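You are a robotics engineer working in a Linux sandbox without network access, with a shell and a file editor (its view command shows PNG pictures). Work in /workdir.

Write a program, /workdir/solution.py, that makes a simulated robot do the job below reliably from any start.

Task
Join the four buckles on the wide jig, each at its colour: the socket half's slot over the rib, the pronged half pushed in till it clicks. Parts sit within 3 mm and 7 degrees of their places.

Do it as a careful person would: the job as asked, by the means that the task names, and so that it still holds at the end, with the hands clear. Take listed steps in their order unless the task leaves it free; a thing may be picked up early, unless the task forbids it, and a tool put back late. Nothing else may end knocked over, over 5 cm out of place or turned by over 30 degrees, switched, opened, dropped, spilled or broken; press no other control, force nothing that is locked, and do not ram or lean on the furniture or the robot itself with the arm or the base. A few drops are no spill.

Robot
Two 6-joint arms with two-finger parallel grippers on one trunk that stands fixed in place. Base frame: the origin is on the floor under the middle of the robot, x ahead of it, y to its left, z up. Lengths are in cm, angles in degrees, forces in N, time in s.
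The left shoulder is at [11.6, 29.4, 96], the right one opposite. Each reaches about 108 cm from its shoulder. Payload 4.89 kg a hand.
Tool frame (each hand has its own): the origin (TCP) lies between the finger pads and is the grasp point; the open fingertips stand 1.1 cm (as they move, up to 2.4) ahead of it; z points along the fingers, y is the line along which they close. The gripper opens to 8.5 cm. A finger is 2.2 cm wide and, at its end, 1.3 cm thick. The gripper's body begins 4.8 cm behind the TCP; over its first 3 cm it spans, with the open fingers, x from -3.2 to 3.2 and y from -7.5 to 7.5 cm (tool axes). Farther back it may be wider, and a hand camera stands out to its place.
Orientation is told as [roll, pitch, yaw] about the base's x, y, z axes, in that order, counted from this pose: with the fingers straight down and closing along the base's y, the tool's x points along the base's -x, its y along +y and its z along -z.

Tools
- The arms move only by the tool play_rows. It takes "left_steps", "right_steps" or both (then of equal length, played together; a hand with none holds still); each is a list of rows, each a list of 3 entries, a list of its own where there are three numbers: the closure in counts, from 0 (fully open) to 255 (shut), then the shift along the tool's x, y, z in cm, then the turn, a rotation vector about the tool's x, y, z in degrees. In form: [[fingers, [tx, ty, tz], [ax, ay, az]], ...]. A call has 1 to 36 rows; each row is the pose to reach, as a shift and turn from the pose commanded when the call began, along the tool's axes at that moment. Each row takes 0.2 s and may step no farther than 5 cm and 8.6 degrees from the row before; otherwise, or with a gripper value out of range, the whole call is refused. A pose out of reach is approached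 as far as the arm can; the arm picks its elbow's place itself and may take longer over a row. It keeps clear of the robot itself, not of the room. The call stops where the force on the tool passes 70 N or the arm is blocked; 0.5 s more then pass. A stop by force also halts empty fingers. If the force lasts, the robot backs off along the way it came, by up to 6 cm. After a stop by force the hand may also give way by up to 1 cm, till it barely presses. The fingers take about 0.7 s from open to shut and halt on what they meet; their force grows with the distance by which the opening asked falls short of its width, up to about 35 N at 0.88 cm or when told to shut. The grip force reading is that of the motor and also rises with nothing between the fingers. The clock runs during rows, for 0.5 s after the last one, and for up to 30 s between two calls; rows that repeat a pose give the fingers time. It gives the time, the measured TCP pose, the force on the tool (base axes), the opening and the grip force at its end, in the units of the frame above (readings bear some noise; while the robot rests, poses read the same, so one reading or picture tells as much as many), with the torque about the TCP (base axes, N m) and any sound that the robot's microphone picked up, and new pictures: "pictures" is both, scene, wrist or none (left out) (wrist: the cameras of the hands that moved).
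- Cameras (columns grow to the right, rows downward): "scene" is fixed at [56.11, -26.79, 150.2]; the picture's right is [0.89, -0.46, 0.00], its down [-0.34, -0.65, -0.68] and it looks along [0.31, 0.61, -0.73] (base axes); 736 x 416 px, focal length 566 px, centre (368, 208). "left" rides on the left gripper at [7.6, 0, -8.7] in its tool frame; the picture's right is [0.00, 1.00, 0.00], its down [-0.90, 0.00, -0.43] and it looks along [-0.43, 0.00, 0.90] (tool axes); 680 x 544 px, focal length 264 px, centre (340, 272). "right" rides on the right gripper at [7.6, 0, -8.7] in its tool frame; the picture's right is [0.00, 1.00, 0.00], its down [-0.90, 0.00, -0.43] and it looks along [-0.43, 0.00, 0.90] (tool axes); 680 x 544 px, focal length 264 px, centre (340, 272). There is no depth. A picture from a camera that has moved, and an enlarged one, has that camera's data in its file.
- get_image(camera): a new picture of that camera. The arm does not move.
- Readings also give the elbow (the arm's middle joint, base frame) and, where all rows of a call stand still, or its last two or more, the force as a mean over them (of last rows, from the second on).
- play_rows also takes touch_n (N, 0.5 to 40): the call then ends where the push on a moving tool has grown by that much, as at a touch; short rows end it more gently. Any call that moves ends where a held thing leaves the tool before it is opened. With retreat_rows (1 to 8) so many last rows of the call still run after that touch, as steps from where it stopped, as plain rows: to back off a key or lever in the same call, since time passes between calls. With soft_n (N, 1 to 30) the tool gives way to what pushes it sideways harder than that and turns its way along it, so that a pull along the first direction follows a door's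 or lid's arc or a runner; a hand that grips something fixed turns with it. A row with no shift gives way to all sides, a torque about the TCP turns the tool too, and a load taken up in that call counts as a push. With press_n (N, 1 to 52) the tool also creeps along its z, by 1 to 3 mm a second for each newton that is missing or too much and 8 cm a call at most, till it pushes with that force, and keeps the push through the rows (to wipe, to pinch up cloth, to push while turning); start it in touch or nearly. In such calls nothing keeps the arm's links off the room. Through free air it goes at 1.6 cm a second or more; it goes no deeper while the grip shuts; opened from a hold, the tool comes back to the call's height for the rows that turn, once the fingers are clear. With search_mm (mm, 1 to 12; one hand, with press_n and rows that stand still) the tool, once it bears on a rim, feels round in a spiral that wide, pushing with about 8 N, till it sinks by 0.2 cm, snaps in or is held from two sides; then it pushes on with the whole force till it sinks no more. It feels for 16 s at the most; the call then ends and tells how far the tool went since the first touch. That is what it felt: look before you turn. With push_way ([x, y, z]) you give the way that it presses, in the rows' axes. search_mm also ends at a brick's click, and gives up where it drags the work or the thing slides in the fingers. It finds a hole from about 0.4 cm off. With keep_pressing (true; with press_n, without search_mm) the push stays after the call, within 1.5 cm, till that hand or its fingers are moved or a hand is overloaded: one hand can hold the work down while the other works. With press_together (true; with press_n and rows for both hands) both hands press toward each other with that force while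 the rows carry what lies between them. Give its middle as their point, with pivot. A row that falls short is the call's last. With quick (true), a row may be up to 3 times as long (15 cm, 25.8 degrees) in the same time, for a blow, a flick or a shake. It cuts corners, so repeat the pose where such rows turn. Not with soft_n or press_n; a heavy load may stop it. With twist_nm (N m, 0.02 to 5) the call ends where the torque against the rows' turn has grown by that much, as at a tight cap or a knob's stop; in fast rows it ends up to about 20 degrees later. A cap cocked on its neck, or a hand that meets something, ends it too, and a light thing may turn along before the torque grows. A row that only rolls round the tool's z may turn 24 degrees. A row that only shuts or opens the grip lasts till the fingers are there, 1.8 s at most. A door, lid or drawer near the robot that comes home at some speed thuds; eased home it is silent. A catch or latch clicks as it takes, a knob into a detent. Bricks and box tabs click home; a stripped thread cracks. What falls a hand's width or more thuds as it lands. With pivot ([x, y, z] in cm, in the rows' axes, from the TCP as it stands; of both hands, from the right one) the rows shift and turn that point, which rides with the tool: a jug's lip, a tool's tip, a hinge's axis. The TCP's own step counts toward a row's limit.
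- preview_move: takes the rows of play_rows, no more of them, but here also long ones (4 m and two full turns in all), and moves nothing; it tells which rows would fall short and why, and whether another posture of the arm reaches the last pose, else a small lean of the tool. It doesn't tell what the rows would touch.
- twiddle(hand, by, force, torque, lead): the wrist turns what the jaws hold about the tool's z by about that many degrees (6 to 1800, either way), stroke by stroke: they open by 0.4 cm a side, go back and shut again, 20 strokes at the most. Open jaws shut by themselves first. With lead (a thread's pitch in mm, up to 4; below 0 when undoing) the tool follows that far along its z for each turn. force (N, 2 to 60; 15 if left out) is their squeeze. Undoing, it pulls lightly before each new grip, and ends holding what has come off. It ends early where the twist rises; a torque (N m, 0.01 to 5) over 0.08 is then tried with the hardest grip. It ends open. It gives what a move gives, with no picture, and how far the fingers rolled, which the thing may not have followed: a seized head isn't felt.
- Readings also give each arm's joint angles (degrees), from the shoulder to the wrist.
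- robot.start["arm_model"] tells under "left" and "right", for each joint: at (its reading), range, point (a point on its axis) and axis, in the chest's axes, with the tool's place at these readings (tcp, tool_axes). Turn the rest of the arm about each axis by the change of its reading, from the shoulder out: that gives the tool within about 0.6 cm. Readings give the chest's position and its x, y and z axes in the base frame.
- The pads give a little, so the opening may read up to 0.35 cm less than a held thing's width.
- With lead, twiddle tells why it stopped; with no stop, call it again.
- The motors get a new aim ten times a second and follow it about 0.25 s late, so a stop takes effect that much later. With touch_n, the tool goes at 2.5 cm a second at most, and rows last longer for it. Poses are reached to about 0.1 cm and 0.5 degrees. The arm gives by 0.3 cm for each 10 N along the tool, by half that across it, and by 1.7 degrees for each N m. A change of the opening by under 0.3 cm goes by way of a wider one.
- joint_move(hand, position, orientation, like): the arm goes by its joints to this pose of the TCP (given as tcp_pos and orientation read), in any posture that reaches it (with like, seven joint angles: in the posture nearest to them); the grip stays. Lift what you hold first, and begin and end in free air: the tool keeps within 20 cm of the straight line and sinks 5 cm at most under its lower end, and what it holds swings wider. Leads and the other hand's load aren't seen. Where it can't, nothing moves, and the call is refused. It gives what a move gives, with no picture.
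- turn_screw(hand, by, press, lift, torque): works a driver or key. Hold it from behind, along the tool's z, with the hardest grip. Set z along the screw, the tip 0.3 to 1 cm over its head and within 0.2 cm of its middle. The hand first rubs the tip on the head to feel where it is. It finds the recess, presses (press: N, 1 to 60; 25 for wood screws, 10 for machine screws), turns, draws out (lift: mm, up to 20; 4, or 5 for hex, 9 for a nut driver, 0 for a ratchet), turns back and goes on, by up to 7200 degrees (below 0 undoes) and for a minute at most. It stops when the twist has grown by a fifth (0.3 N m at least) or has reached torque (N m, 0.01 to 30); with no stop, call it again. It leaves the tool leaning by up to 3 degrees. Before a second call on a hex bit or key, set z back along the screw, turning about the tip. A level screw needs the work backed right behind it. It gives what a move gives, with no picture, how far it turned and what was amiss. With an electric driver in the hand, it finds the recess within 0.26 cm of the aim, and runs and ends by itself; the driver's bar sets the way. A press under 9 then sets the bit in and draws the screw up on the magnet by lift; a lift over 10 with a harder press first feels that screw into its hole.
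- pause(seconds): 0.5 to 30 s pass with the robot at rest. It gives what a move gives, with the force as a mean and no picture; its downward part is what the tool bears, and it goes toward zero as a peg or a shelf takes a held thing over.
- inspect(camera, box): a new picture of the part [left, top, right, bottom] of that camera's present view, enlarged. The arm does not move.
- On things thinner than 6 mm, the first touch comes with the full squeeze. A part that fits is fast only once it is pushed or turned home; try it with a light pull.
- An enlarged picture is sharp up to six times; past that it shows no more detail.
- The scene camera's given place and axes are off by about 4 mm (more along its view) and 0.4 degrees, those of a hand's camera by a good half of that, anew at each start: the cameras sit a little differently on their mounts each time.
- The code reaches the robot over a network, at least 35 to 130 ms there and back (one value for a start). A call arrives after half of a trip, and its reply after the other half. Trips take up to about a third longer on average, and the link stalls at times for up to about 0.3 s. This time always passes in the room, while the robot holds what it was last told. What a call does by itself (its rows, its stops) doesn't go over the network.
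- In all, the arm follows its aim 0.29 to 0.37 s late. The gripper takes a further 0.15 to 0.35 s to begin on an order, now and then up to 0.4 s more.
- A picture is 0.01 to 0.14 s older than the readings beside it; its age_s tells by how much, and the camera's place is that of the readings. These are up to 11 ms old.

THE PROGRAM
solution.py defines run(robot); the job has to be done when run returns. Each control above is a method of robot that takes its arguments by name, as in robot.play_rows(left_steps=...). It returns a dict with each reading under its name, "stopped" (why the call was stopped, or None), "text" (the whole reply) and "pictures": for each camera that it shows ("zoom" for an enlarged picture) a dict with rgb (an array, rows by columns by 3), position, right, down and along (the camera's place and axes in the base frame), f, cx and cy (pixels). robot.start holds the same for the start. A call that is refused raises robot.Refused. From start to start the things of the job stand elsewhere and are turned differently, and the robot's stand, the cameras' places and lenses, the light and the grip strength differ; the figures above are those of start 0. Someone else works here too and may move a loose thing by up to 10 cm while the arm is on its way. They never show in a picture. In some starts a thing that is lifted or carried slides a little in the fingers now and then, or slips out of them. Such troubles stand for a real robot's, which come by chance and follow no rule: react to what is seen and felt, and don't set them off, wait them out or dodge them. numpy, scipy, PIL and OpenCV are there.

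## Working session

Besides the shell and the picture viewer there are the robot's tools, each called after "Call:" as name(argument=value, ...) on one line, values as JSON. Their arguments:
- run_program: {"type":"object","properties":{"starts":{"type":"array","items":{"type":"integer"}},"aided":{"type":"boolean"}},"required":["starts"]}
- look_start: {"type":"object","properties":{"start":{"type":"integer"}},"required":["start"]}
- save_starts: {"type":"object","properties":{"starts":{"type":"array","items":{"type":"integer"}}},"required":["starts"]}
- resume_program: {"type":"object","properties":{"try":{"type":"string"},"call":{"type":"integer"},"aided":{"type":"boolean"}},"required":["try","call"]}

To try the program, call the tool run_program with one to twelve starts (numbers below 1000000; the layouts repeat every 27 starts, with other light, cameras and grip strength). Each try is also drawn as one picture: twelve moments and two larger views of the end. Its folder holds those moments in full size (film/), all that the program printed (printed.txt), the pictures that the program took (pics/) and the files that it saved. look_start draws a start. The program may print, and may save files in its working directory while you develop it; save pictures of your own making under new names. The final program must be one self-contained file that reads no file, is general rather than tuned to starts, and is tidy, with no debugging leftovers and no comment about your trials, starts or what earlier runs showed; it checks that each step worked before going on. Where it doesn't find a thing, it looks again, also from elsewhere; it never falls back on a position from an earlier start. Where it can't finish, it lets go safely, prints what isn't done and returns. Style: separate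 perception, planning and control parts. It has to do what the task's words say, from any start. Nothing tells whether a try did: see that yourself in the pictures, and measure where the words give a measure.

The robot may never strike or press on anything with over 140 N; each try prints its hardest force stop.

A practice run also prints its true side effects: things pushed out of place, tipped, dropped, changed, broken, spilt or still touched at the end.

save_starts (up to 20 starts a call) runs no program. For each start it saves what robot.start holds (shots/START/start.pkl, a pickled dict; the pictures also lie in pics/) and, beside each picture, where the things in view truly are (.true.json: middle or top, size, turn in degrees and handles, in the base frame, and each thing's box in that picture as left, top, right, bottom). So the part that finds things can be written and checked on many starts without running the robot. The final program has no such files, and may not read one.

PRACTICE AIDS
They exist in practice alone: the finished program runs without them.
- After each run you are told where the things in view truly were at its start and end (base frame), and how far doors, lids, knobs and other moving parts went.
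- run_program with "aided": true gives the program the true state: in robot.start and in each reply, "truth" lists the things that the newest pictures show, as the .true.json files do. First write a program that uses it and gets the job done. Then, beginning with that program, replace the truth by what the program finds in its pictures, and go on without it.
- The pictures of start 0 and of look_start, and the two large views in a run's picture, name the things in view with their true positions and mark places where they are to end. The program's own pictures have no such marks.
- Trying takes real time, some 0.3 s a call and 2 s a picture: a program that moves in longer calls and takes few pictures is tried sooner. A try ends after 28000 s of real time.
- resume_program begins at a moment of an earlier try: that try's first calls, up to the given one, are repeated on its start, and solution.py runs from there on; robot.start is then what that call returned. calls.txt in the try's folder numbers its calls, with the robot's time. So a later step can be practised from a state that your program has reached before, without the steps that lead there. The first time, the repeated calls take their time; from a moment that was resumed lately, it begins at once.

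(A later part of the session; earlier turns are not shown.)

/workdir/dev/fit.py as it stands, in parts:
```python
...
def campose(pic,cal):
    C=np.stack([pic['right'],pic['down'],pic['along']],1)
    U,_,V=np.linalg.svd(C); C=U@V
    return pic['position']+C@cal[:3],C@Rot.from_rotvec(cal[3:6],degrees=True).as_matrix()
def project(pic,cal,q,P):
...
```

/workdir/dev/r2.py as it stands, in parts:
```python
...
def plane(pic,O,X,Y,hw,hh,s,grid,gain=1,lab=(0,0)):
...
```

```bash
mkdir -p /workdir/src; cd /workdir/src; cat > a_model.py <<'E'
"""Join four side-release buckles on their jig.

One arm does the job.  It finds the jig, calibrates its hand camera on it, sets every socket
half over its rib and then pushes every pronged half home.  Lengths are in cm, angles in
degrees; a pose is a 4 x 4 matrix in the robot's base frame unless it is named otherwise.
"""
from collections import namedtuple
from functools import lru_cache
from itertools import combinations, product

import cv2
import numpy as np
from scipy.ndimage import gaussian_filter1d
from scipy.spatial.transform import Rotation

# ======================================================================================
# Geometry
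# ======================================================================================


def shift(x=0.0, y=0.0, z=0.0):
    pose = np.eye(4)
    pose[:3, 3] = x, y, z
    return pose


def turn(roll=0.0, pitch=0.0, yaw=0.0):
    pose = np.eye(4)
    pose[:3, :3] = Rotation.from_euler("xyz", [roll, pitch, yaw], degrees=True).as_matrix()
    return pose


def twist(steps, pivot=(0.0, 0.0, 0.0)):
    """Poses for rows of (shift, rotation vector), turning about a pivot."""
    steps = np.atleast_2d(np.asarray(steps, float))
    poses = np.tile(np.eye(4), (len(steps), 1, 1))
    poses[:, :3, :3] = Rotation.from_rotvec(steps[:, 3:], degrees=True).as_matrix()
    poses[:, :3, 3] = steps[:, :3] + pivot - poses[:, :3, :3] @ np.asarray(pivot, float)
    return poses


def inverse(pose):
    return np.linalg.inv(pose)


def place(pose, points):
    """Points of a frame, told in its parent frame; `pose` may be a stack of poses."""
    points = np.asarray(points, float)
    if pose.ndim == 2:
        return points @ pose[:3, :3].T + pose[:3, 3]
    return points @ pose[:, :3, :3].transpose(0, 2, 1) + pose[:, None, :3, 3]


def yaw_of(pose):
    return np.degrees(np.arctan2(pose[1, 0], pose[0, 0]))


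def lean_of(pose):
    return np.degrees(np.arccos(np.clip(pose[2, 2], -1, 1)))


def rotation_between(a, b):
    return Rotation.from_matrix(a[:3, :3].T @ b[:3, :3]).as_rotvec(degrees=True)


def gap_between(a, b):
    """Distance and angle between two poses."""
    return np.linalg.norm(a[:3, 3] - b[:3, 3]), np.linalg.norm(rotation_between(a, b))


def ramp(value, low, high):
    return np.clip((value - low) / (high - low), 0, 1)


FINGERS_DOWN = np.diag([-1.0, 1.0, -1.0, 1.0])


def tool_turn(facing, tilt):
    """The tool with its camera behind it as it faces `facing`, fingers tilted that way."""
    return turn(0, -tilt, facing) @ FINGERS_DOWN


# ======================================================================================
# The things of the job and the gripper
# ======================================================================================
# The jig's frame lies on the table under the line of ribs; x points from the plate's front
# to the colour marks.  A half's frame lies on its underside, x the way it is pushed in: at
# the slot's middle for a socket, at the shoulder that meets the socket for a pronged half.

WEBBING = {"red": 2.5, "blue": 3.0, "black": 3.8, "orange": 4.5}
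LANE = {"red": 10.775, "blue": 3.975, "black": -3.22, "orange": -11.0}
THICKNESS = 1.2
PLATE = (-11.6, 2.8, -15.0, 15.0)
PLATE_TOP = 1.0
RIB_TOP = 2.0
MARK_TOP = 1.04
BOLTS = tuple(product((-10.9, 2.1), (-14.3, 14.3)))
PAD_HALF_WIDTH = 1.1
FINGER_THICKNESS = 1.3
FULLY_OPEN = 8.5

Edges = namedtuple("Edges", "points tangents")
Block = namedtuple("Block", "pose extent top")


def rectangle(x0, x1, y0, y1):
    return [(x0, y0), (x1, y0), (x1, y1), (x0, y1)]


def mirrored(half_outline):
    return half_outline + [(x, -y) for x, y in reversed(half_outline)]


def raised(outline, z):
    return np.column_stack([np.asarray(outline, float), np.full(len(outline), z)])


def sides(outline, z):
    corners = raised(outline, z)
    return list(zip(corners, np.roll(corners, -1, axis=0)))


def sample_edges(segments, spacing):
    points, tangents = [], []
    for start, end in segments:
        start, end = np.asarray(start, float), np.asarray(end, float)
        length = np.linalg.norm(end - start)
        count = max(1, int(length / spacing))
        margin = min(0.15, length / 2) / length
        for along in np.linspace(margin, 1 - margin, count) if count > 1 else [0.5]:
            points.append(start + along * (end - start))
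            tangents.append((end - start) / length)
    return Edges(np.array(points), np.array(tangents))


def mark_extent(colour):
    half = WEBBING[colour] / 2 + 0.3
    return 1.3, 2.5, LANE[colour] - half, LANE[colour] + half


def rib_extent(colour):
    half = WEBBING[colour] / 2 - 0.06
    return -0.29, 0.29, LANE[colour] - half, LANE[colour] + half


def jig_edges():
    marks = [side for colour in LANE for side in sides(rectangle(*mark_extent(colour)), MARK_TOP)]
    rim = sides(rectangle(-11.57, 2.78, -14.96, 14.96), PLATE_TOP - 0.03)
    return Edges(*map(np.vstack, zip(sample_edges(marks, 0.25), sample_edges(rim, 0.8))))


class Half:
    """One half of a buckle: its shape, and its pose as last seen (None if unknown)."""

    def __init__(self, colour, kind):
        self.colour, self.kind = colour, kind
        self.name = f"{colour} {kind} half"
        self.pose = None
        self.done = False
        web = WEBBING[colour]
        self.width = web + 0.9
        self.mouth = -(2.35 + web / 2)
        if kind == "socket":
            self._shape_socket(web)
        else:
            self._shape_prongs(web)
        self.extent = (self.back, self.front, -self.width / 2, self.width / 2)
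        self.middle = np.array([(self.back + self.front) / 2, 0, THICKNESS / 2])

    def _shape_socket(self, web):
        side, mouth = -self.width / 2, self.mouth
        self.back, self.front = mouth, 0.85
        self.ends = (self.back, self.front)
        self.holds = (-0.25, mouth + 0.45)
        self.body = mirrored([(mouth, side), (mouth + 0.9, side), (mouth + 1.3, side + 0.5),
                              (-1.25, side + 0.5), (-0.85, side), (0.35, side), (0.85, side + 0.3)])
        self.solids = [(self.body, 0.0, THICKNESS)]
        slot = rectangle(-0.35, 0.35, -web / 2, web / 2)
        self.edges = sample_edges(sides(self.body, THICKNESS) + sides(slot, THICKNESS), 0.15)

    def _shape_prongs(self, web):
        side, tip, top = self.width / 2, 1.3 + web / 2, 0.92
        self.back, self.front = -2.7, tip
        self.ends = (self.back, tip - 0.4)
        self.holds = (-1.05, -0.65)
        self.body = mirrored([(-2.7, 0.3 - side), (-2.1, -side), (0, -side)])
        guide = mirrored([(0, -0.225), (tip - 0.75, -0.225), (tip - 0.4, -0.1)])
        self.solids = [(self.body, 0.0, THICKNESS), (guide, THICKNESS - top, top)]
        segments = sides(self.body, THICKNESS)
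        for start in (-2.1, -1.25):
            segments += sides(rectangle(start, start + 0.44, -web / 2, web / 2), THICKNESS)
        for sign in (-1, 1):
            arm = [(0, 0.65), (0, 0.32), (0.95, 0.32), (0.95, 0.16), (1.4, 0.16),
                   (tip - 0.45, 0.32), (tip, 0.52), (tip, 0.65)]
            self.solids.append(([(x, sign * (side - y)) for x, y in arm], THICKNESS - top, top))
            segments.append(((0.2, sign * 0.225, top), (tip - 0.75, sign * 0.225, top)))
            inner = sign * (side - 0.65)
            segments.append(((0.2, inner, top), (tip - 0.45, inner, top)))
        self.edges = sample_edges(segments, 0.15)

    def home(self, jig):
        """The pose in which this half belongs on the jig."""
        return jig @ shift(0 if self.kind == "socket" else self.mouth, LANE[self.colour], PLATE_TOP)

    def block(self, pose=None):
        pose = self.pose if pose is None else pose
        top = place(pose, raised(rectangle(*self.extent), THICKNESS))[:, 2].max()
        return Block(pose, self.extent, top)


def fingertip(opening):
    """How far the fingertips stand ahead of the TCP."""
    return np.interp(opening, [0, 2.0, 3.4, 4.5, 5.4, 6.5, 7.5, 8.5],
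                     [2.42, 2.41, 2.31, 2.18, 2.03, 1.77, 1.47, 1.09])


def inside(extent, points, margin=0.0):
    x0, x1, y0, y1 = extent
    x, y = points[..., 0], points[..., 1]
    return (x > x0 - margin) & (x < x1 + margin) & (y > y0 - margin) & (y < y1 + margin)


def distance_outside(extent, points):
    x0, x1, y0, y1 = extent
    x, y = points[..., 0], points[..., 1]
    dx, dy = np.maximum(x0 - x, x - x1), np.maximum(y0 - y, y - y1)
    return np.hypot(np.maximum(dx, 0), np.maximum(dy, 0)) + np.minimum(np.maximum(dx, dy), 0)


E
cat > b_perception.py <<'E'
# ======================================================================================
# Perception
# ======================================================================================

WRIST_PICTURE = (680, 544)
PALM_SLOPE = 0.68
Palette = namedtuple("Palette", "white green orange_hue")
PLAIN_PALETTE = Palette(np.ones(3), 0.09, 0.18)
Fit = namedtuple("Fit", "pose support seen")
Table = namedtuple("Table", "front back right left bare")
TABLE_GRID = np.stack(np.meshgrid(np.arange(-45, 20, 0.5), np.arange(-50, 50, 0.5), [0.0],
                                  indexing="ij"), axis=-1)[:, :, 0]


class View:
    """A picture and its camera.  `mount` corrects the camera's given place."""

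    def __init__(self, picture, tool=None, opening=None, mount=None):
        self.image = picture["rgb"].astype(np.float32)
        self.size = np.array(self.image.shape[1::-1])
        self.focal = picture["f"]
        self.centre = np.array([picture["cx"], picture["cy"]]) - 0.5
        axes = np.column_stack([picture["right"], picture["down"], picture["along"]])
        self.given = shift(*picture["position"])
        self.given[:3, :3] = Rotation.from_matrix(axes).as_matrix()
        self.tool, self.opening = tool, opening
        self.remount(np.eye(4) if mount is None else mount)

    def remount(self, mount):
        self.camera = self.given @ mount
        self.eye = self.camera[:3, 3]
        self.clear = np.ones(self.image.shape[:2], np.float32)
        if self.tool is not None:
            self._hide_gripper()

    def _hide_gripper(self):
        half, tip = self.opening / 2, fingertip(self.opening)
        boxes = [((-1.2, 1.2), (half - 0.05, half + 0.75), (tip - 4.0, tip + 0.1)),
                 ((-1.2, 1.2), (half, half + FINGER_THICKNESS), (tip - 4.0, tip - 0.7)),
                 ((-1.5, 1.5), (half - 0.1, half + 3.2), (-4.8, tip - 3.4)),
                 ((-1.5, 1.7), (half, 7.5), (-5.5, tip - 4.1))]
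        for box, sign in product(boxes, (-1, 1)):
            corners = np.array(list(product(*box))) * [1, sign, 1]
            pixels = self.project(place(self.tool, corners)).round().astype(np.int32)
            cv2.fillConvexPoly(self.clear, cv2.convexHull(pixels), 0)
        self.clear[max(0, int(self.centre[1] + PALM_SLOPE * self.focal)):] = 0

    def project(self, points, camera=None):
        camera = self.camera if camera is None else camera
        local = (points - camera[:3, 3]) @ camera[:3, :3]
        return self.centre + self.focal * local[..., :2] / np.maximum(local[..., 2:], 0.1)

    def ray(self, pixel):
        return self.camera[:3, :3] @ np.append((pixel - self.centre) / self.focal, 1)

    def onto_level(self, points, height):
        """Where the lines of sight through these points cross a level plane."""
        rays = points - self.eye
        return self.eye + rays * (height - self.eye[2]) / rays[..., 2:]

    def pixels_per_cm(self, point):
        return self.focal / np.linalg.norm(point - self.eye)


def sample(image, pixels):
    """An image's values at these pixels; zero outside it."""
    grid = pixels.reshape(len(pixels), -1, 2).astype(np.float32)
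    values = cv2.remap(image, grid[..., 0], grid[..., 1], cv2.INTER_LINEAR)
    return values.reshape(pixels.shape[:-1] + image.shape[2:])


# ---- colours -------------------------------------------------------------------------


def chroma(rgb):
    """Green, warm and blue tint, the hue from red (0) to yellow (1), and brightness."""
    total = rgb.sum(axis=-1) + 10
    r, g, b = np.moveaxis(rgb, -1, 0) / total
    hue = (g - b) / np.maximum(r - np.minimum(g, b), 0.05)
    return g - (r + b) / 2, r - g, b - (r + g) / 2, hue, total / 3


def colour_maps(view, palette):
    """How much each pixel looks like the table, a neutral surface or one of the colours."""
    smooth = cv2.GaussianBlur(view.image, (0, 0), 0.7) / palette.white.astype(np.float32)
    green, warm, blue, hue, brightness = chroma(smooth)
    table = ramp(green, 0.3 * palette.green, 0.6 * palette.green) * ramp(blue, 0.1, 0.06)
    warmth, blueness = ramp(warm, 0.1, 0.2), ramp(blue, 0.08, 0.16)
    orange = ramp(hue, palette.orange_hue - 0.05, palette.orange_hue + 0.05)
    maps = {"table": table, "red": warmth * (1 - orange), "orange": warmth * orange,
            "blue": blueness, "brightness": brightness,
            "neutral": (1 - table) * ramp(warm, 0.12, 0.07) * ramp(blue, 0.1, 0.06)}
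    return {name: values.astype(np.float32) for name, values in maps.items()}


def patch(extent, z, columns, rows, inset):
    x0, x1, y0, y1 = extent
    return raised(list(product(np.linspace(x0 + inset, x1 - inset, columns),
                               np.linspace(y0 + inset, y1 - inset, rows))), z)


MARK_POINTS = {colour: patch(mark_extent(colour), MARK_TOP, 2, 5, 0.45) for colour in LANE}
PLATE_POINTS = patch((PLATE[0], -1.0) + PLATE[2:], PLATE_TOP, 5, 11, 1.0)
AROUND_PLATE = sample_edges(sides(rectangle(-13.5, 5.0, -17.0, 17.0), 0.0), 2.0).points


def learn_palette(view, jig):
    """This camera's colours, from the grey plate, the marks and the table round them."""
    def colour_at(points):
        pixels = view.project(place(jig, points))
        seen = sample(view.clear, pixels) > 0.9
        return np.median(sample(view.image, pixels[seen] if seen.any() else pixels), axis=0)

    white = colour_at(PLATE_POINTS)
    white = white / white.mean()
    hues = [chroma(colour_at(MARK_POINTS[colour]) / white)[3] for colour in ("red", "orange")]
    return Palette(white, chroma(colour_at(AROUND_PLATE) / white)[0], float(np.mean(hues)))


# ---- fitting known edges -------------------------------------------------------------


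def edge_pixels(view, edges, poses):
    """Pixels of edge points and the edges' normals in the picture."""
    pixels = view.project(place(poses, edges.points))
    along = view.project(place(poses, edges.points + 0.02 * edges.tangents)) - pixels
    along /= np.linalg.norm(along, axis=-1, keepdims=True) + 1e-9
    return pixels, np.stack([-along[..., 1], along[..., 0]], axis=-1)


def nearest_edges(view, pixels, normals, reach):
    """Offset of the best colour step along each normal, and whether there is one."""
    span = np.ceil(reach) + 5
    offsets = np.arange(-span, span + 0.25, 0.5)
    across = np.arange(-3, 4)[:, None, None] * normals[:, None, None, ::-1] * [1, -1]
    grid = pixels[:, None, None] + across + offsets[:, None] * normals[:, None, None]
    profiles = sample(view.image, grid).mean(axis=1)
    slope = np.linalg.norm(gaussian_filter1d(profiles, 1.6, axis=1, order=1), axis=2)
    peaks = np.zeros(slope.shape, bool)
    peaks[:, 1:-1] = (slope[:, 1:-1] >= slope[:, :-2]) & (slope[:, 1:-1] > slope[:, 2:])
    peaks &= (np.abs(offsets) <= reach) & (slope > max(0.5, 2.5 * np.percentile(slope, 30)))
    best = (peaks * np.sqrt(slope) * np.exp(-0.5 * (offsets / reach) ** 2)).argmax(axis=1)
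    best = best.clip(1, len(offsets) - 2)
    rows = np.arange(len(pixels))
    before, top, after = (slope[rows, best + step] for step in (-1, 0, 1))
    between = 0.25 * (before - after) / np.minimum(before - 2 * top + after, -1e-6)
    return offsets[best] + between.clip(-0.5, 0.5), peaks[rows, best]


def match_edges(view, edges, pose, reach_cm, body=None):
    """Edge points in sight, which of them were found, where, and their normals."""
    pixels, normals = edge_pixels(view, edges, pose)
    reach = max(1.2, reach_cm * view.pixels_per_cm(place(pose, edges.points.mean(axis=0))))
    visible = (sample(view.clear, pixels) > 0.99) & np.all(
        (pixels > reach + 4) & (pixels < view.size - reach - 5), axis=1)
    if body is not None:
        rays = place(inverse(pose), view.eye) - edges.points
        at_top = edges.points + rays * (THICKNESS - edges.points[:, 2:]) / rays[:, 2:]
        visible &= ~((edges.points[:, 2] < THICKNESS - 0.01) & inside(body, at_top, 0.05))
    offsets, found = nearest_edges(view, pixels, normals, reach)
    return visible, visible & found, pixels + offsets[:, None] * normals, normals


def robust_step(residuals, spreads, drift, scale):
    """Minimise pixel residuals near zero, weighing outliers down; `spreads` is the prior."""
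    free = np.flatnonzero(spreads)
    at_rest = residuals(np.zeros(len(spreads)))
    jacobian = np.column_stack([(residuals(1e-3 * np.eye(len(spreads))[k]) - at_rest) / 1e-3
                                for k in free])
    prior = (scale / spreads[free]) ** 2
    step = np.zeros(len(free))
    for _ in range(5):
        weights = 1 / (1 + ((at_rest + jacobian @ step) / scale) ** 2)
        normal = jacobian.T @ (jacobian * weights[:, None]) + np.diag(prior)
        step = -np.linalg.solve(normal, jacobian.T @ (weights * at_rest) + prior * drift[free])
    full = np.zeros(len(spreads))
    full[free] = step
    return full


def fit_edges(views, edges, pose, spreads, reaches, body=None, mount=None):
    """Refine a pose; with `mount`, the camera's mounting too (six more `spreads`)."""
    spreads = np.asarray(spreads, float)
    pivot = edges.points.mean(axis=0)
    drift = np.zeros(len(spreads))
    for reach in reaches:
        matches = [match_edges(view, edges, pose, reach, body) for view in views]

        def residuals(step):
            points = place(pose @ twist(step[:6], pivot)[0], edges.points)
            nudge = np.eye(4) if mount is None else twist(step[6:])[0]
            return np.concatenate([
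                ((view.project(points[found], view.camera @ nudge) - pixels[found])
                 * normals[found]).sum(axis=1)
                for view, (_, found, pixels, normals) in zip(views, matches)])

        resolution = np.mean([view.pixels_per_cm(place(pose, pivot)) for view in views])
        step = robust_step(residuals, spreads, drift, max(0.4, reach * resolution / 4))
        drift += step
        pose = pose @ twist(step[:6], pivot)[0]
        if mount is not None:
            mount = mount @ twist(step[6:])[0]
            for view in views:
                view.remount(mount)
    matches = [match_edges(view, edges, pose, 0.035, body) for view in views]
    visible, found = (sum(match[k].sum() for match in matches) for k in (0, 1))
    fit = Fit(pose, found / max(visible, 1), visible / (len(views) * len(edges.points)))
    return fit if mount is None else (fit, mount)


def likeliest(view, edges, poses, count):
    """The poses, unlike each other, whose edges lie best on the picture's edges."""
    resolution = view.pixels_per_cm(poses[0][:3, 3])
    smooth = cv2.GaussianBlur(np.sqrt(view.image), (0, 0), max(1.0, 0.05 * resolution))
    dy, dx = np.gradient(smooth, axis=(0, 1))
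    tensor = np.dstack([(dx * dx).sum(2), 2 * (dx * dy).sum(2), (dy * dy).sum(2)])
    tensor *= view.clear[..., None]
    sparse = Edges(edges.points[::2], edges.tangents[::2])
    pixels, normals = edge_pixels(view, sparse, poses)
    nx, ny = normals[..., 0], normals[..., 1]
    energy = (sample(tensor, pixels) * np.stack([nx * nx, nx * ny, ny * ny], axis=-1)).sum(axis=-1)
    scores = (np.maximum(energy, 0) ** 0.2).mean(axis=1)
    chosen = []
    while len(chosen) < count and scores.max() > 0:
        best = scores.argmax()
        chosen.append(poses[best])
        apart = np.linalg.norm(pixels - pixels[best], axis=2).mean(axis=1)
        scores[apart < 0.12 * resolution] = 0
    return chosen


# ---- the jig and the table -----------------------------------------------------------

JIG_EDGES = jig_edges()


def spot_jig(view):
    """Rough pose of the jig from any two of its colour marks; None if it is not in sight."""
    maps = colour_maps(view, PLAIN_PALETTE)
    rays = {}
    for colour in ("red", "blue", "orange"):
        blobs = (maps[colour] * view.clear > 0.5).astype(np.uint8)
        _, _, stats, centres = cv2.connectedComponentsWithStats(blobs)
        rays[colour] = [view.ray(centre) for centre, area in zip(centres[1:], stats[1:, 4])
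                        if 8 <= area <= 2500 and view.ray(centre)[2] < -0.1]
    poses = []
    for left, right in combinations(rays, 2):
        for a, b in product(rays[left], rays[right]):
            a, b = a / -a[2], b / -b[2]
            depth = (LANE[left] - LANE[right]) / max(np.linalg.norm(a - b), 1e-6)
            mark = view.eye + depth * a
            if 50 < mark[2] < 100:
                yaw = np.degrees(np.arctan2(*(a - b)[1::-1])) - 90
                poses.append(shift(*mark) @ turn(yaw=yaw) @ shift(-1.9, -LANE[left], -MARK_TOP))
    if not poses:
        return None
    poses = np.array(poses)

    def share(name, points):
        return sample(maps[name] * view.clear, view.project(place(poses, points))).mean(axis=1)

    marks = sum(share(colour, MARK_POINTS[colour]) for colour in rays) / len(rays)
    scores = marks * share("neutral", PLATE_POINTS) * share("table", AROUND_PLATE)
    return poses[scores.argmax()] if scores.max() > 0.22 else None


def fit_jig(view, rough):
    nearby = twist(list(product(np.arange(-0.6, 0.7, 0.2), np.arange(-0.6, 0.7, 0.2),
                                np.arange(-0.9, 1.0, 0.3), [0], [0], (-1, 0, 1))))
    fits = [fit_edges([view], JIG_EDGES, pose, (2, 2, 2, 0, 0, 5), (0.4, 0.3, 0.2, 0.15))
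            for pose in likeliest(view, JIG_EDGES, rough @ nearby, 3) + [rough]]
    return max(fits, key=lambda fit: fit.support)


def calibrate(views, jig):
    """Fit the jig's pose and the hand camera's mounting error to views from several sides."""
    spreads = (2, 2, 2, 0, 0, 5) + (0.3,) * 3 + (0.3,) * 3
    return fit_edges(views, JIG_EDGES, jig, spreads, (0.9, 0.7, 0.5, 0.4, 0.3, 0.2, 0.15, 0.1, 0.08),
                     mount=np.eye(4))


def map_table(view, jig, palette):
    """The bare table round the jig and where it ends, in the jig's frame."""
    pixels = view.project(place(jig, TABLE_GRID))
    bare = sample(colour_maps(view, palette)["table"] * view.clear, pixels) > 0.5
    solid = cv2.morphologyEx(bare.astype(np.uint8), cv2.MORPH_OPEN, np.ones((3, 3), np.uint8))
    _, labels, stats, _ = cv2.connectedComponentsWithStats(solid)
    solid = labels == 1 + stats[1:, 4].argmax()
    x, y = TABLE_GRID[:, 0, 0], TABLE_GRID[0, :, 1]
    rows = [y[row] for row in solid[(x > -30) & (x < -5)] if row.any()]
    columns = [x[column] for column in solid.T[np.abs(y) < 12] if column.any()]
    return Table(front=np.median([column[0] for column in columns]),
                 back=np.percentile([column[-1] for column in columns], 25),
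                 right=np.median([row[0] for row in rows]),
                 left=np.median([row[-1] for row in rows]), bare=solid)


# ---- the buckle halves ---------------------------------------------------------------

PLAN_SCALE = 8
TEMPLATE_REACH = 5.5
FLAT = (1, 1, 0, 0, 0, 10)
FREE = (1, 1, 1, 15, 15, 15)
FINE_REACHES = (0.2, 0.15, 0.1, 0.07, 0.05)


def body_extent(half):
    return None if half.kind == "socket" else (half.back, 0.0) + half.extent[2:]


def plan_map(view, maps, colour, jig, extent):
    """How much each spot of `extent` looks like this colour, seen from above."""
    x0, x1, y0, y1 = extent
    grid = np.stack(np.meshgrid(np.arange(x0, x1, 1 / PLAN_SCALE), np.arange(y0, y1, 1 / PLAN_SCALE),
                                [THICKNESS / 2]), axis=-1)[:, :, 0]
    points = place(jig, grid)
    pixels = view.project(points)
    clear = sample(view.clear, pixels)
    on_plate = place(inverse(jig), view.onto_level(points, jig[2, 3] + MARK_TOP))
    if colour == "black":
        likeness, brightness = sample(maps["neutral"], pixels), sample(maps["brightness"], pixels)
        plate = inside(PLATE, on_plate, 0.1) & (clear > 0.9)
        if plate.any():
            level = np.percentile(brightness[plate], 75)
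            likeness[plate] *= ramp(brightness[plate], 0.7 * level, 0.5 * level)
    else:
        likeness = sample(maps[colour], pixels)
    return (likeness * clear * ~inside(mark_extent(colour), on_plate, 0.1)).astype(np.float32)


def silhouette(view, half, pose, jig, spot):
    """Template for a plan map round `spot`: plus on the half, minus in a band round it."""
    size = int(2 * TEMPLATE_REACH * PLAN_SCALE) + 1
    shape = np.zeros((size, size), np.uint8)
    to_jig = inverse(jig)
    for outline, bottom, top in half.solids:
        rings = []
        for z in (bottom, top):
            seen = view.onto_level(place(pose, raised(outline, z)), jig[2, 3] + THICKNESS / 2)
            cells = (place(to_jig, seen)[:, :2] - spot + TEMPLATE_REACH) * PLAN_SCALE
            rings.append(cells)
        for blend in np.linspace(0, 1, 6):
            cv2.fillPoly(shape, [(rings[0] + blend * (rings[1] - rings[0])).round().astype(np.int32)], 1)
    shape = cv2.blur(shape.astype(np.float32), (2, 2), anchor=(0, 0))
    shape = cv2.blur(shape, (2, 2), anchor=(1, 1)) ** 2
    band = cv2.dilate(shape, cv2.getStructuringElement(cv2.MORPH_ELLIPSE, (11, 11))) - shape
    return (shape - band) / shape.sum()


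def resting_pose(view, half, jig, spot, yaw, height):
    """Pose of a level half at this height whose middle is seen over `spot`."""
    seen = place(jig, np.append(spot, THICKNESS / 2))
    middle = view.onto_level(seen, jig[2, 3] + height + THICKNESS / 2)
    return shift(*middle) @ turn(yaw=yaw_of(jig) + yaw) @ shift(*-half.middle)


def match_silhouette(view, maps, half, jig, extent):
    """Best matches of a half's outline within `extent`, as (score, spot, yaw)."""
    reach = TEMPLATE_REACH
    wide = np.add(extent, [-reach, reach, -reach, reach])
    likeness = plan_map(view, maps, half.colour, jig, wide)
    window = (3 * PLAN_SCALE + 1,) * 2
    density = cv2.blur(likeness, window)
    margin = int(reach * PLAN_SCALE)
    core = (density[margin:-margin, margin:-margin] > 0.3).astype(np.uint8)
    _, _, stats, centres = cv2.connectedComponentsWithStats(core)
    matches = []
    for (left, top, width, height, _), centre in zip(stats[1:], centres[1:]):
        if max(width, height) > 16 * PLAN_SCALE:
            continue
        left, top = max(0, left - PLAN_SCALE), max(0, top - PLAN_SCALE)
        crop = likeness[top:top + height + 2 * (margin + PLAN_SCALE),
                        left:left + width + 2 * (margin + PLAN_SCALE)]
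        spot = centre / PLAN_SCALE + [extent[0], extent[2]]
        for yaw in range(0, 360, 8):
            pose = resting_pose(view, half, jig, spot, yaw, 0.0)
            scores = cv2.matchTemplate(crop, silhouette(view, half, pose, jig, spot), cv2.TM_CCORR)
            _, score, _, cell = cv2.minMaxLoc(scores)
            matches.append((score, np.add(cell, [left, top]) / PLAN_SCALE + [extent[0], extent[2]], yaw))
    distinct = []
    for match in sorted(matches, key=lambda match: -match[0]):
        if match[0] > 0.45 and len(distinct) < 4 and all(
                np.linalg.norm(match[1] - spot) > 2 or abs((match[2] - yaw + 180) % 360 - 180) > 30
                for _, spot, yaw in distinct):
            distinct.append(match)
    return distinct


def fit_level(view, half, jig, spot, yaw):
    """Fit a half that lies level on the table or on the plate."""
    height = PLATE_TOP if inside(PLATE, spot) else 0.0
    pose = resting_pose(view, half, jig, spot, yaw, height)
    steps = np.arange(-0.3, 0.31, 0.1)
    nearby = twist(list(product(steps, steps, [0], [0], [0], range(-6, 7, 3))), half.middle)
    fits = [fit_edges([view], half.edges, start, FLAT, FINE_REACHES[1:], body_extent(half))
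            for start in likeliest(view, half.edges, pose @ nearby, 2) or [pose]]
    return max(fits, key=lambda fit: fit.support)


def fit_leaning(view, half, jig, spot, yaw):
    """Fit a half that may lie aslant on something."""
    steps, leans = (-0.3, -0.15, 0, 0.15, 0.3), (-24, -12, 0, 12, 24)
    nearby = twist(list(product(steps, steps, [0], leans, leans, (-6, 0, 6))), half.middle)
    starts = [start for height in np.arange(0.4, 2.5, 0.5) for start in
              likeliest(view, half.edges, resting_pose(view, half, jig, spot, yaw, height) @ nearby, 2)]
    fits = [fit_edges([view], half.edges, start, FREE, (0.25,) + FINE_REACHES, body_extent(half))
            for start in starts]
    return max(fits, key=lambda fit: fit.support, default=Fit(None, 0.0, 0.0))


def find_half(view, maps, half, jig, extent):
    """The best sighting of a half within `extent`: (merit, fit, spot, yaw), or None."""
    sightings = []
    matches = match_silhouette(view, maps, half, jig, extent)
    for score, spot, yaw in matches:
        if score > matches[0][0] - 0.2:
            fit = fit_level(view, half, jig, spot, yaw)
            sightings.append((score + fit.support, fit, spot, yaw))
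    return max(sightings, key=lambda sighting: sighting[0], default=None)


def fit_held(view, half, expected, pivot):
    """Pose of a half between the fingers, which may have slid or swung about the pads."""
    to_tool = inverse(view.tool) @ expected
    steps = np.arange(-0.75, 0.8, 0.125)
    slips = twist(list(product(steps, [0], steps, [0], range(-20, 21, 5), [0])), pivot)
    starts = [expected] + likeliest(view, half.edges, view.tool @ slips @ to_tool, 4)
    fits = [fit_edges([view], half.edges, start, (0.5, 0.5, 0.5, 4, 4, 4), FINE_REACHES,
                      body_extent(half)) for start in starts]
    return max(fits, key=lambda fit: fit.support)


E
cd /workdir; cat src/a_model.py src/b_perception.py > dev/sol.py; cat > dev/t1.py <<'E'
import pickle,json,sys,time
from sol import *
for i in range(27):
    s=pickle.load(open(f'../shots/{i}/start.pkl','rb'))
    T={}
    for c in ['scene','left','right']:
        for t in json.load(open(f'../shots/{i}/pics/000_{c}.true.json'))['things']: T[t['name']]=t
    b=T['lock parts board']; tab=shift(*b['centre'][:2],0)@turn(yaw=b['yaw']+90)@shift(-77.8,21.2,0)
    out=[]
    for c in ['scene','left','right']:
        v=View(s['pictures'][c]) if c=='scene' else View(s['pictures'][c],shift(*s[c+'_tcp_pos'])@turn(*s[c+'_orientation'])@FINGERS_DOWN,s[c+'_opening'])
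        j=spot_jig(v)
        out.append('-' if j is None else f"{c} {(inverse(tab)@j)[:3,3].round(1)} {yaw_of(inverse(tab)@j):.1f}")
    print(i,*out,sep=' | ')
E
cd dev; time python3 t1.py
```

```text
0 | scene [95.7 26.4 72.8] 0.0 | - | -
1 | scene [94.6 27.3 74.1] -0.1 | - | right [95.2 27.1 74.2] -0.1
2 | scene [95.3 27.2 73.7] -0.6 | - | right [96.  27.6 73.8] -0.3
3 | scene [95.6 27.4 73.3] 0.4 | - | -
4 | scene [96.8 27.  73.4] -0.4 | - | right [95.9 27.  74.1] -0.1
5 | scene [95.6 27.3 74.2] 0.3 | - | right [95.8 27.4 74. ] -0.2
6 | scene [95.4 26.4 73.7] -0.1 | - | right [96.2 27.4 73.9] 0.1
7 | scene [95.6 28.1 74.7] 0.6 | - | right [95.8 26.9 73.8] -0.2
8 | scene [94.9 28.3 72.8] -0.3 | - | -
9 | scene [94.9 27.3 74.6] -0.0 | - | -
10 | scene [96.  28.5 73.8] -0.0 | - | right [95.4 27.5 73.6] 0.2
11 | scene [94.9 28.1 72.4] -0.8 | - | right [95.3 27.6 73.9] -0.1
12 | scene [94.7 27.7 74.3] 0.3 | - | right [98.3 28.7 71.9] -0.1
13 | scene [95.9 27.1 74.4] -0.3 | - | -
14 | scene [94.  27.  73.6] 0.5 | - | right [95.5 27.5 74.7] -0.3
15 | scene [95.1 28.2 73.6] 0.2 | - | right [95.5 27.6 74.5] -0.0
16 | scene [96.8 28.3 73.3] -0.4 | - | right [95.3 27.4 73.8] -0.1
17 | scene [95.2 28.  73.9] -0.3 | - | right [95.7 27.5 73.6] 0.4
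18 | scene [96.6 26.9 72.7] -0.2 | - | right [96.  27.6 73.7] -0.0
19 | scene [95.4 27.5 73.8] -0.3 | left [96.  27.5 74.1] 0.1 | -
20 | scene [97.6 30.  70.5] -0.2 | - | right [95.5 27.6 73.9] 0.4
21 | scene [95.3 28.1 72.9] -0.0 | - | right [95.6 27.  74. ] -0.0
22 | - | - | right [95.5 27.3 74.2] -0.2
23 | scene [95.2 26.8 73.5] 0.1 | - | -
24 | scene [95.9 27.4 73.5] -0.2 | - | right [95.2 27.8 73.5] 0.3
25 | scene [94.3 27.8 73.8] 0.1 | - | right [98.5 29.9 71.5] 0.1
26 | scene [95.8 28.  73.1] -0.5 | - | right [96.  27.4 74.1] 0.1
real	0m7.035s
user	0m4.841s
sys	0m2.063s
```

```bash
cd /workdir; ls; ls src dev runs; cat src/a_model.py
```

```text
dev
pics
runs
shots
solution.py
src
start0
dev:
base.py
e1.py
e2.py
e3.py
e4.py
e5.py
fit.py
fit14.pkl
m1.png
m2.png
mont.py
r2.py
rect.py
sol.py
t1.py

runs:
002_start1
004_start8
005_start8
006_start14
007_start14
008_start14

src:
a_model.py
b_perception.py
"""Join four side-release buckles on their jig.

One arm does the job.  It finds the jig, calibrates its hand camera on it, sets every socket
half over its rib and then pushes every pronged half home.  Lengths are in cm, angles in
degrees; a pose is a 4 x 4 matrix in the robot's base frame unless it is named otherwise.
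"""
from collections import namedtuple
from functools import lru_cache
from itertools import combinations, product

import cv2
import numpy as np
from scipy.ndimage import gaussian_filter1d
from scipy.spatial.transform import Rotation

# ======================================================================================
# Geometry
# ======================================================================================


def shift(x=0.0, y=0.0, z=0.0):
    pose = np.eye(4)
    pose[:3, 3] = x, y, z
    return pose


def turn(roll=0.0, pitch=0.0, yaw=0.0):
    pose = np.eye(4)
    pose[:3, :3] = Rotation.from_euler("xyz", [roll, pitch, yaw], degrees=True).as_matrix()
    return pose


def twist(steps, pivot=(0.0, 0.0, 0.0)):
    """Poses for rows of (shift, rotation vector), turning about a pivot."""
    steps = np.atleast_2d(np.asarray(steps, float))
    poses = np.tile(np.eye(4), (len(steps), 1, 1))
    poses[:, :3, :3] = Rotation.from_rotvec(steps[:, 3:], degrees=True).as_matrix()
    poses[:, :3, 3] = steps[:, :3] + pivot - poses[:, :3, :3] @ np.asarray(pivot, float)
    return poses


def inverse(pose):
    return np.linalg.inv(pose)


def place(pose, points):
    """Points of a frame, told in its parent frame; `pose` may be a stack of poses."""
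    points = np.asarray(points, float)
    if pose.ndim == 2:
        return points @ pose[:3, :3].T + pose[:3, 3]
    return points @ pose[:, :3, :3].transpose(0, 2, 1) + pose[:, None, :3, 3]


def yaw_of(pose):
    return np.degrees(np.arctan2(pose[1, 0], pose[0, 0]))


def lean_of(pose):
    return np.degrees(np.arccos(np.clip(pose[2, 2], -1, 1)))


def rotation_between(a, b):
    return Rotation.from_matrix(a[:3, :3].T @ b[:3, :3]).as_rotvec(degrees=True)


def gap_between(a, b):
    """Distance and angle between two poses."""
    return np.linalg.norm(a[:3, 3] - b[:3, 3]), np.linalg.norm(rotation_between(a, b))


def ramp(value, low, high):
    return np.clip((value - low) / (high - low), 0, 1)


FINGERS_DOWN = np.diag([-1.0, 1.0, -1.0, 1.0])


def tool_turn(facing, tilt):
    """The tool with its camera behind it as it faces `facing`, fingers tilted that way."""
    return turn(0, -tilt, facing) @ FINGERS_DOWN


# ======================================================================================
# The things of the job and the gripper
# ======================================================================================
# The jig's frame lies on the table under the line of ribs; x points from the plate's front
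# to the colour marks.  A half's frame lies on its underside, x the way it is pushed in: at
# the slot's middle for a socket, at the shoulder that meets the socket for a pronged half.

WEBBING = {"red": 2.5, "blue": 3.0, "black": 3.8, "orange": 4.5}
LANE = {"red": 10.775, "blue": 3.975, "black": -3.22, "orange": -11.0}
THICKNESS = 1.2
PLATE = (-11.6, 2.8, -15.0, 15.0)
PLATE_TOP = 1.0
RIB_TOP = 2.0
MARK_TOP = 1.04
BOLTS = tuple(product((-10.9, 2.1), (-14.3, 14.3)))
PAD_HALF_WIDTH = 1.1
FINGER_THICKNESS = 1.3
FULLY_OPEN = 8.5

Edges = namedtuple("Edges", "points tangents")
Block = namedtuple("Block", "pose extent top")


def rectangle(x0, x1, y0, y1):
    return [(x0, y0), (x1, y0), (x1, y1), (x0, y1)]


def mirrored(half_outline):
    return half_outline + [(x, -y) for x, y in reversed(half_outline)]


def raised(outline, z):
    return np.column_stack([np.asarray(outline, float), np.full(len(outline), z)])


def sides(outline, z):
    corners = raised(outline, z)
    return list(zip(corners, np.roll(corners, -1, axis=0)))


def sample_edges(segments, spacing):
    points, tangents = [], []
    for start, end in segments:
        start, end = np.asarray(start, float), np.asarray(end, float)
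        length = np.linalg.norm(end - start)
        count = max(1, int(length / spacing))
        margin = min(0.15, length / 2) / length
        for along in np.linspace(margin, 1 - margin, count) if count > 1 else [0.5]:
            points.append(start + along * (end - start))
            tangents.append((end - start) / length)
    return Edges(np.array(points), np.array(tangents))


def mark_extent(colour):
    half = WEBBING[colour] / 2 + 0.3
    return 1.3, 2.5, LANE[colour] - half, LANE[colour] + half


def rib_extent(colour):
    half = WEBBING[colour] / 2 - 0.06
    return -0.29, 0.29, LANE[colour] - half, LANE[colour] + half


def jig_edges():
    marks = [side for colour in LANE for side in sides(rectangle(*mark_extent(colour)), MARK_TOP)]
    rim = sides(rectangle(-11.57, 2.78, -14.96, 14.96), PLATE_TOP - 0.03)
    return Edges(*map(np.vstack, zip(sample_edges(marks, 0.25), sample_edges(rim, 0.8))))


class Half:
    """One half of a buckle: its shape, and its pose as last seen (None if unknown)."""

    def __init__(self, colour, kind):
        self.colour, self.kind = colour, kind
        self.name = f"{colour} {kind} half"
        self.pose = None
        self.done = False
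        web = WEBBING[colour]
        self.width = web + 0.9
        self.mouth = -(2.35 + web / 2)
        if kind == "socket":
            self._shape_socket(web)
        else:
            self._shape_prongs(web)
        self.extent = (self.back, self.front, -self.width / 2, self.width / 2)
        self.middle = np.array([(self.back + self.front) / 2, 0, THICKNESS / 2])

    def _shape_socket(self, web):
        side, mouth = -self.width / 2, self.mouth
        self.back, self.front = mouth, 0.85
        self.ends = (self.back, self.front)
        self.holds = (-0.25, mouth + 0.45)
        self.body = mirrored([(mouth, side), (mouth + 0.9, side), (mouth + 1.3, side + 0.5),
                              (-1.25, side + 0.5), (-0.85, side), (0.35, side), (0.85, side + 0.3)])
        self.solids = [(self.body, 0.0, THICKNESS)]
        slot = rectangle(-0.35, 0.35, -web / 2, web / 2)
        self.edges = sample_edges(sides(self.body, THICKNESS) + sides(slot, THICKNESS), 0.15)

    def _shape_prongs(self, web):
        side, tip, top = self.width / 2, 1.3 + web / 2, 0.92
        self.back, self.front = -2.7, tip
        self.ends = (self.back, tip - 0.4)
        self.holds = (-1.05, -0.65)
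        self.body = mirrored([(-2.7, 0.3 - side), (-2.1, -side), (0, -side)])
        guide = mirrored([(0, -0.225), (tip - 0.75, -0.225), (tip - 0.4, -0.1)])
        self.solids = [(self.body, 0.0, THICKNESS), (guide, THICKNESS - top, top)]
        segments = sides(self.body, THICKNESS)
        for start in (-2.1, -1.25):
            segments += sides(rectangle(start, start + 0.44, -web / 2, web / 2), THICKNESS)
        for sign in (-1, 1):
            arm = [(0, 0.65), (0, 0.32), (0.95, 0.32), (0.95, 0.16), (1.4, 0.16),
                   (tip - 0.45, 0.32), (tip, 0.52), (tip, 0.65)]
            self.solids.append(([(x, sign * (side - y)) for x, y in arm], THICKNESS - top, top))
            segments.append(((0.2, sign * 0.225, top), (tip - 0.75, sign * 0.225, top)))
            inner = sign * (side - 0.65)
            segments.append(((0.2, inner, top), (tip - 0.45, inner, top)))
        self.edges = sample_edges(segments, 0.15)

    def home(self, jig):
        """The pose in which this half belongs on the jig."""
        return jig @ shift(0 if self.kind == "socket" else self.mouth, LANE[self.colour], PLATE_TOP)

    def block(self, pose=None):
        pose = self.pose if pose is None else pose
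        top = place(pose, raised(rectangle(*self.extent), THICKNESS))[:, 2].max()
        return Block(pose, self.extent, top)


def fingertip(opening):
    """How far the fingertips stand ahead of the TCP."""
    return np.interp(opening, [0, 2.0, 3.4, 4.5, 5.4, 6.5, 7.5, 8.5],
                     [2.42, 2.41, 2.31, 2.18, 2.03, 1.77, 1.47, 1.09])


def inside(extent, points, margin=0.0):
    x0, x1, y0, y1 = extent
    x, y = points[..., 0], points[..., 1]
    return (x > x0 - margin) & (x < x1 + margin) & (y > y0 - margin) & (y < y1 + margin)


def distance_outside(extent, points):
    x0, x1, y0, y1 = extent
    x, y = points[..., 0], points[..., 1]
    dx, dy = np.maximum(x0 - x, x - x1), np.maximum(y0 - y, y - y1)
    return np.hypot(np.maximum(dx, 0), np.maximum(dy, 0)) + np.minimum(np.maximum(dx, dy), 0)
```

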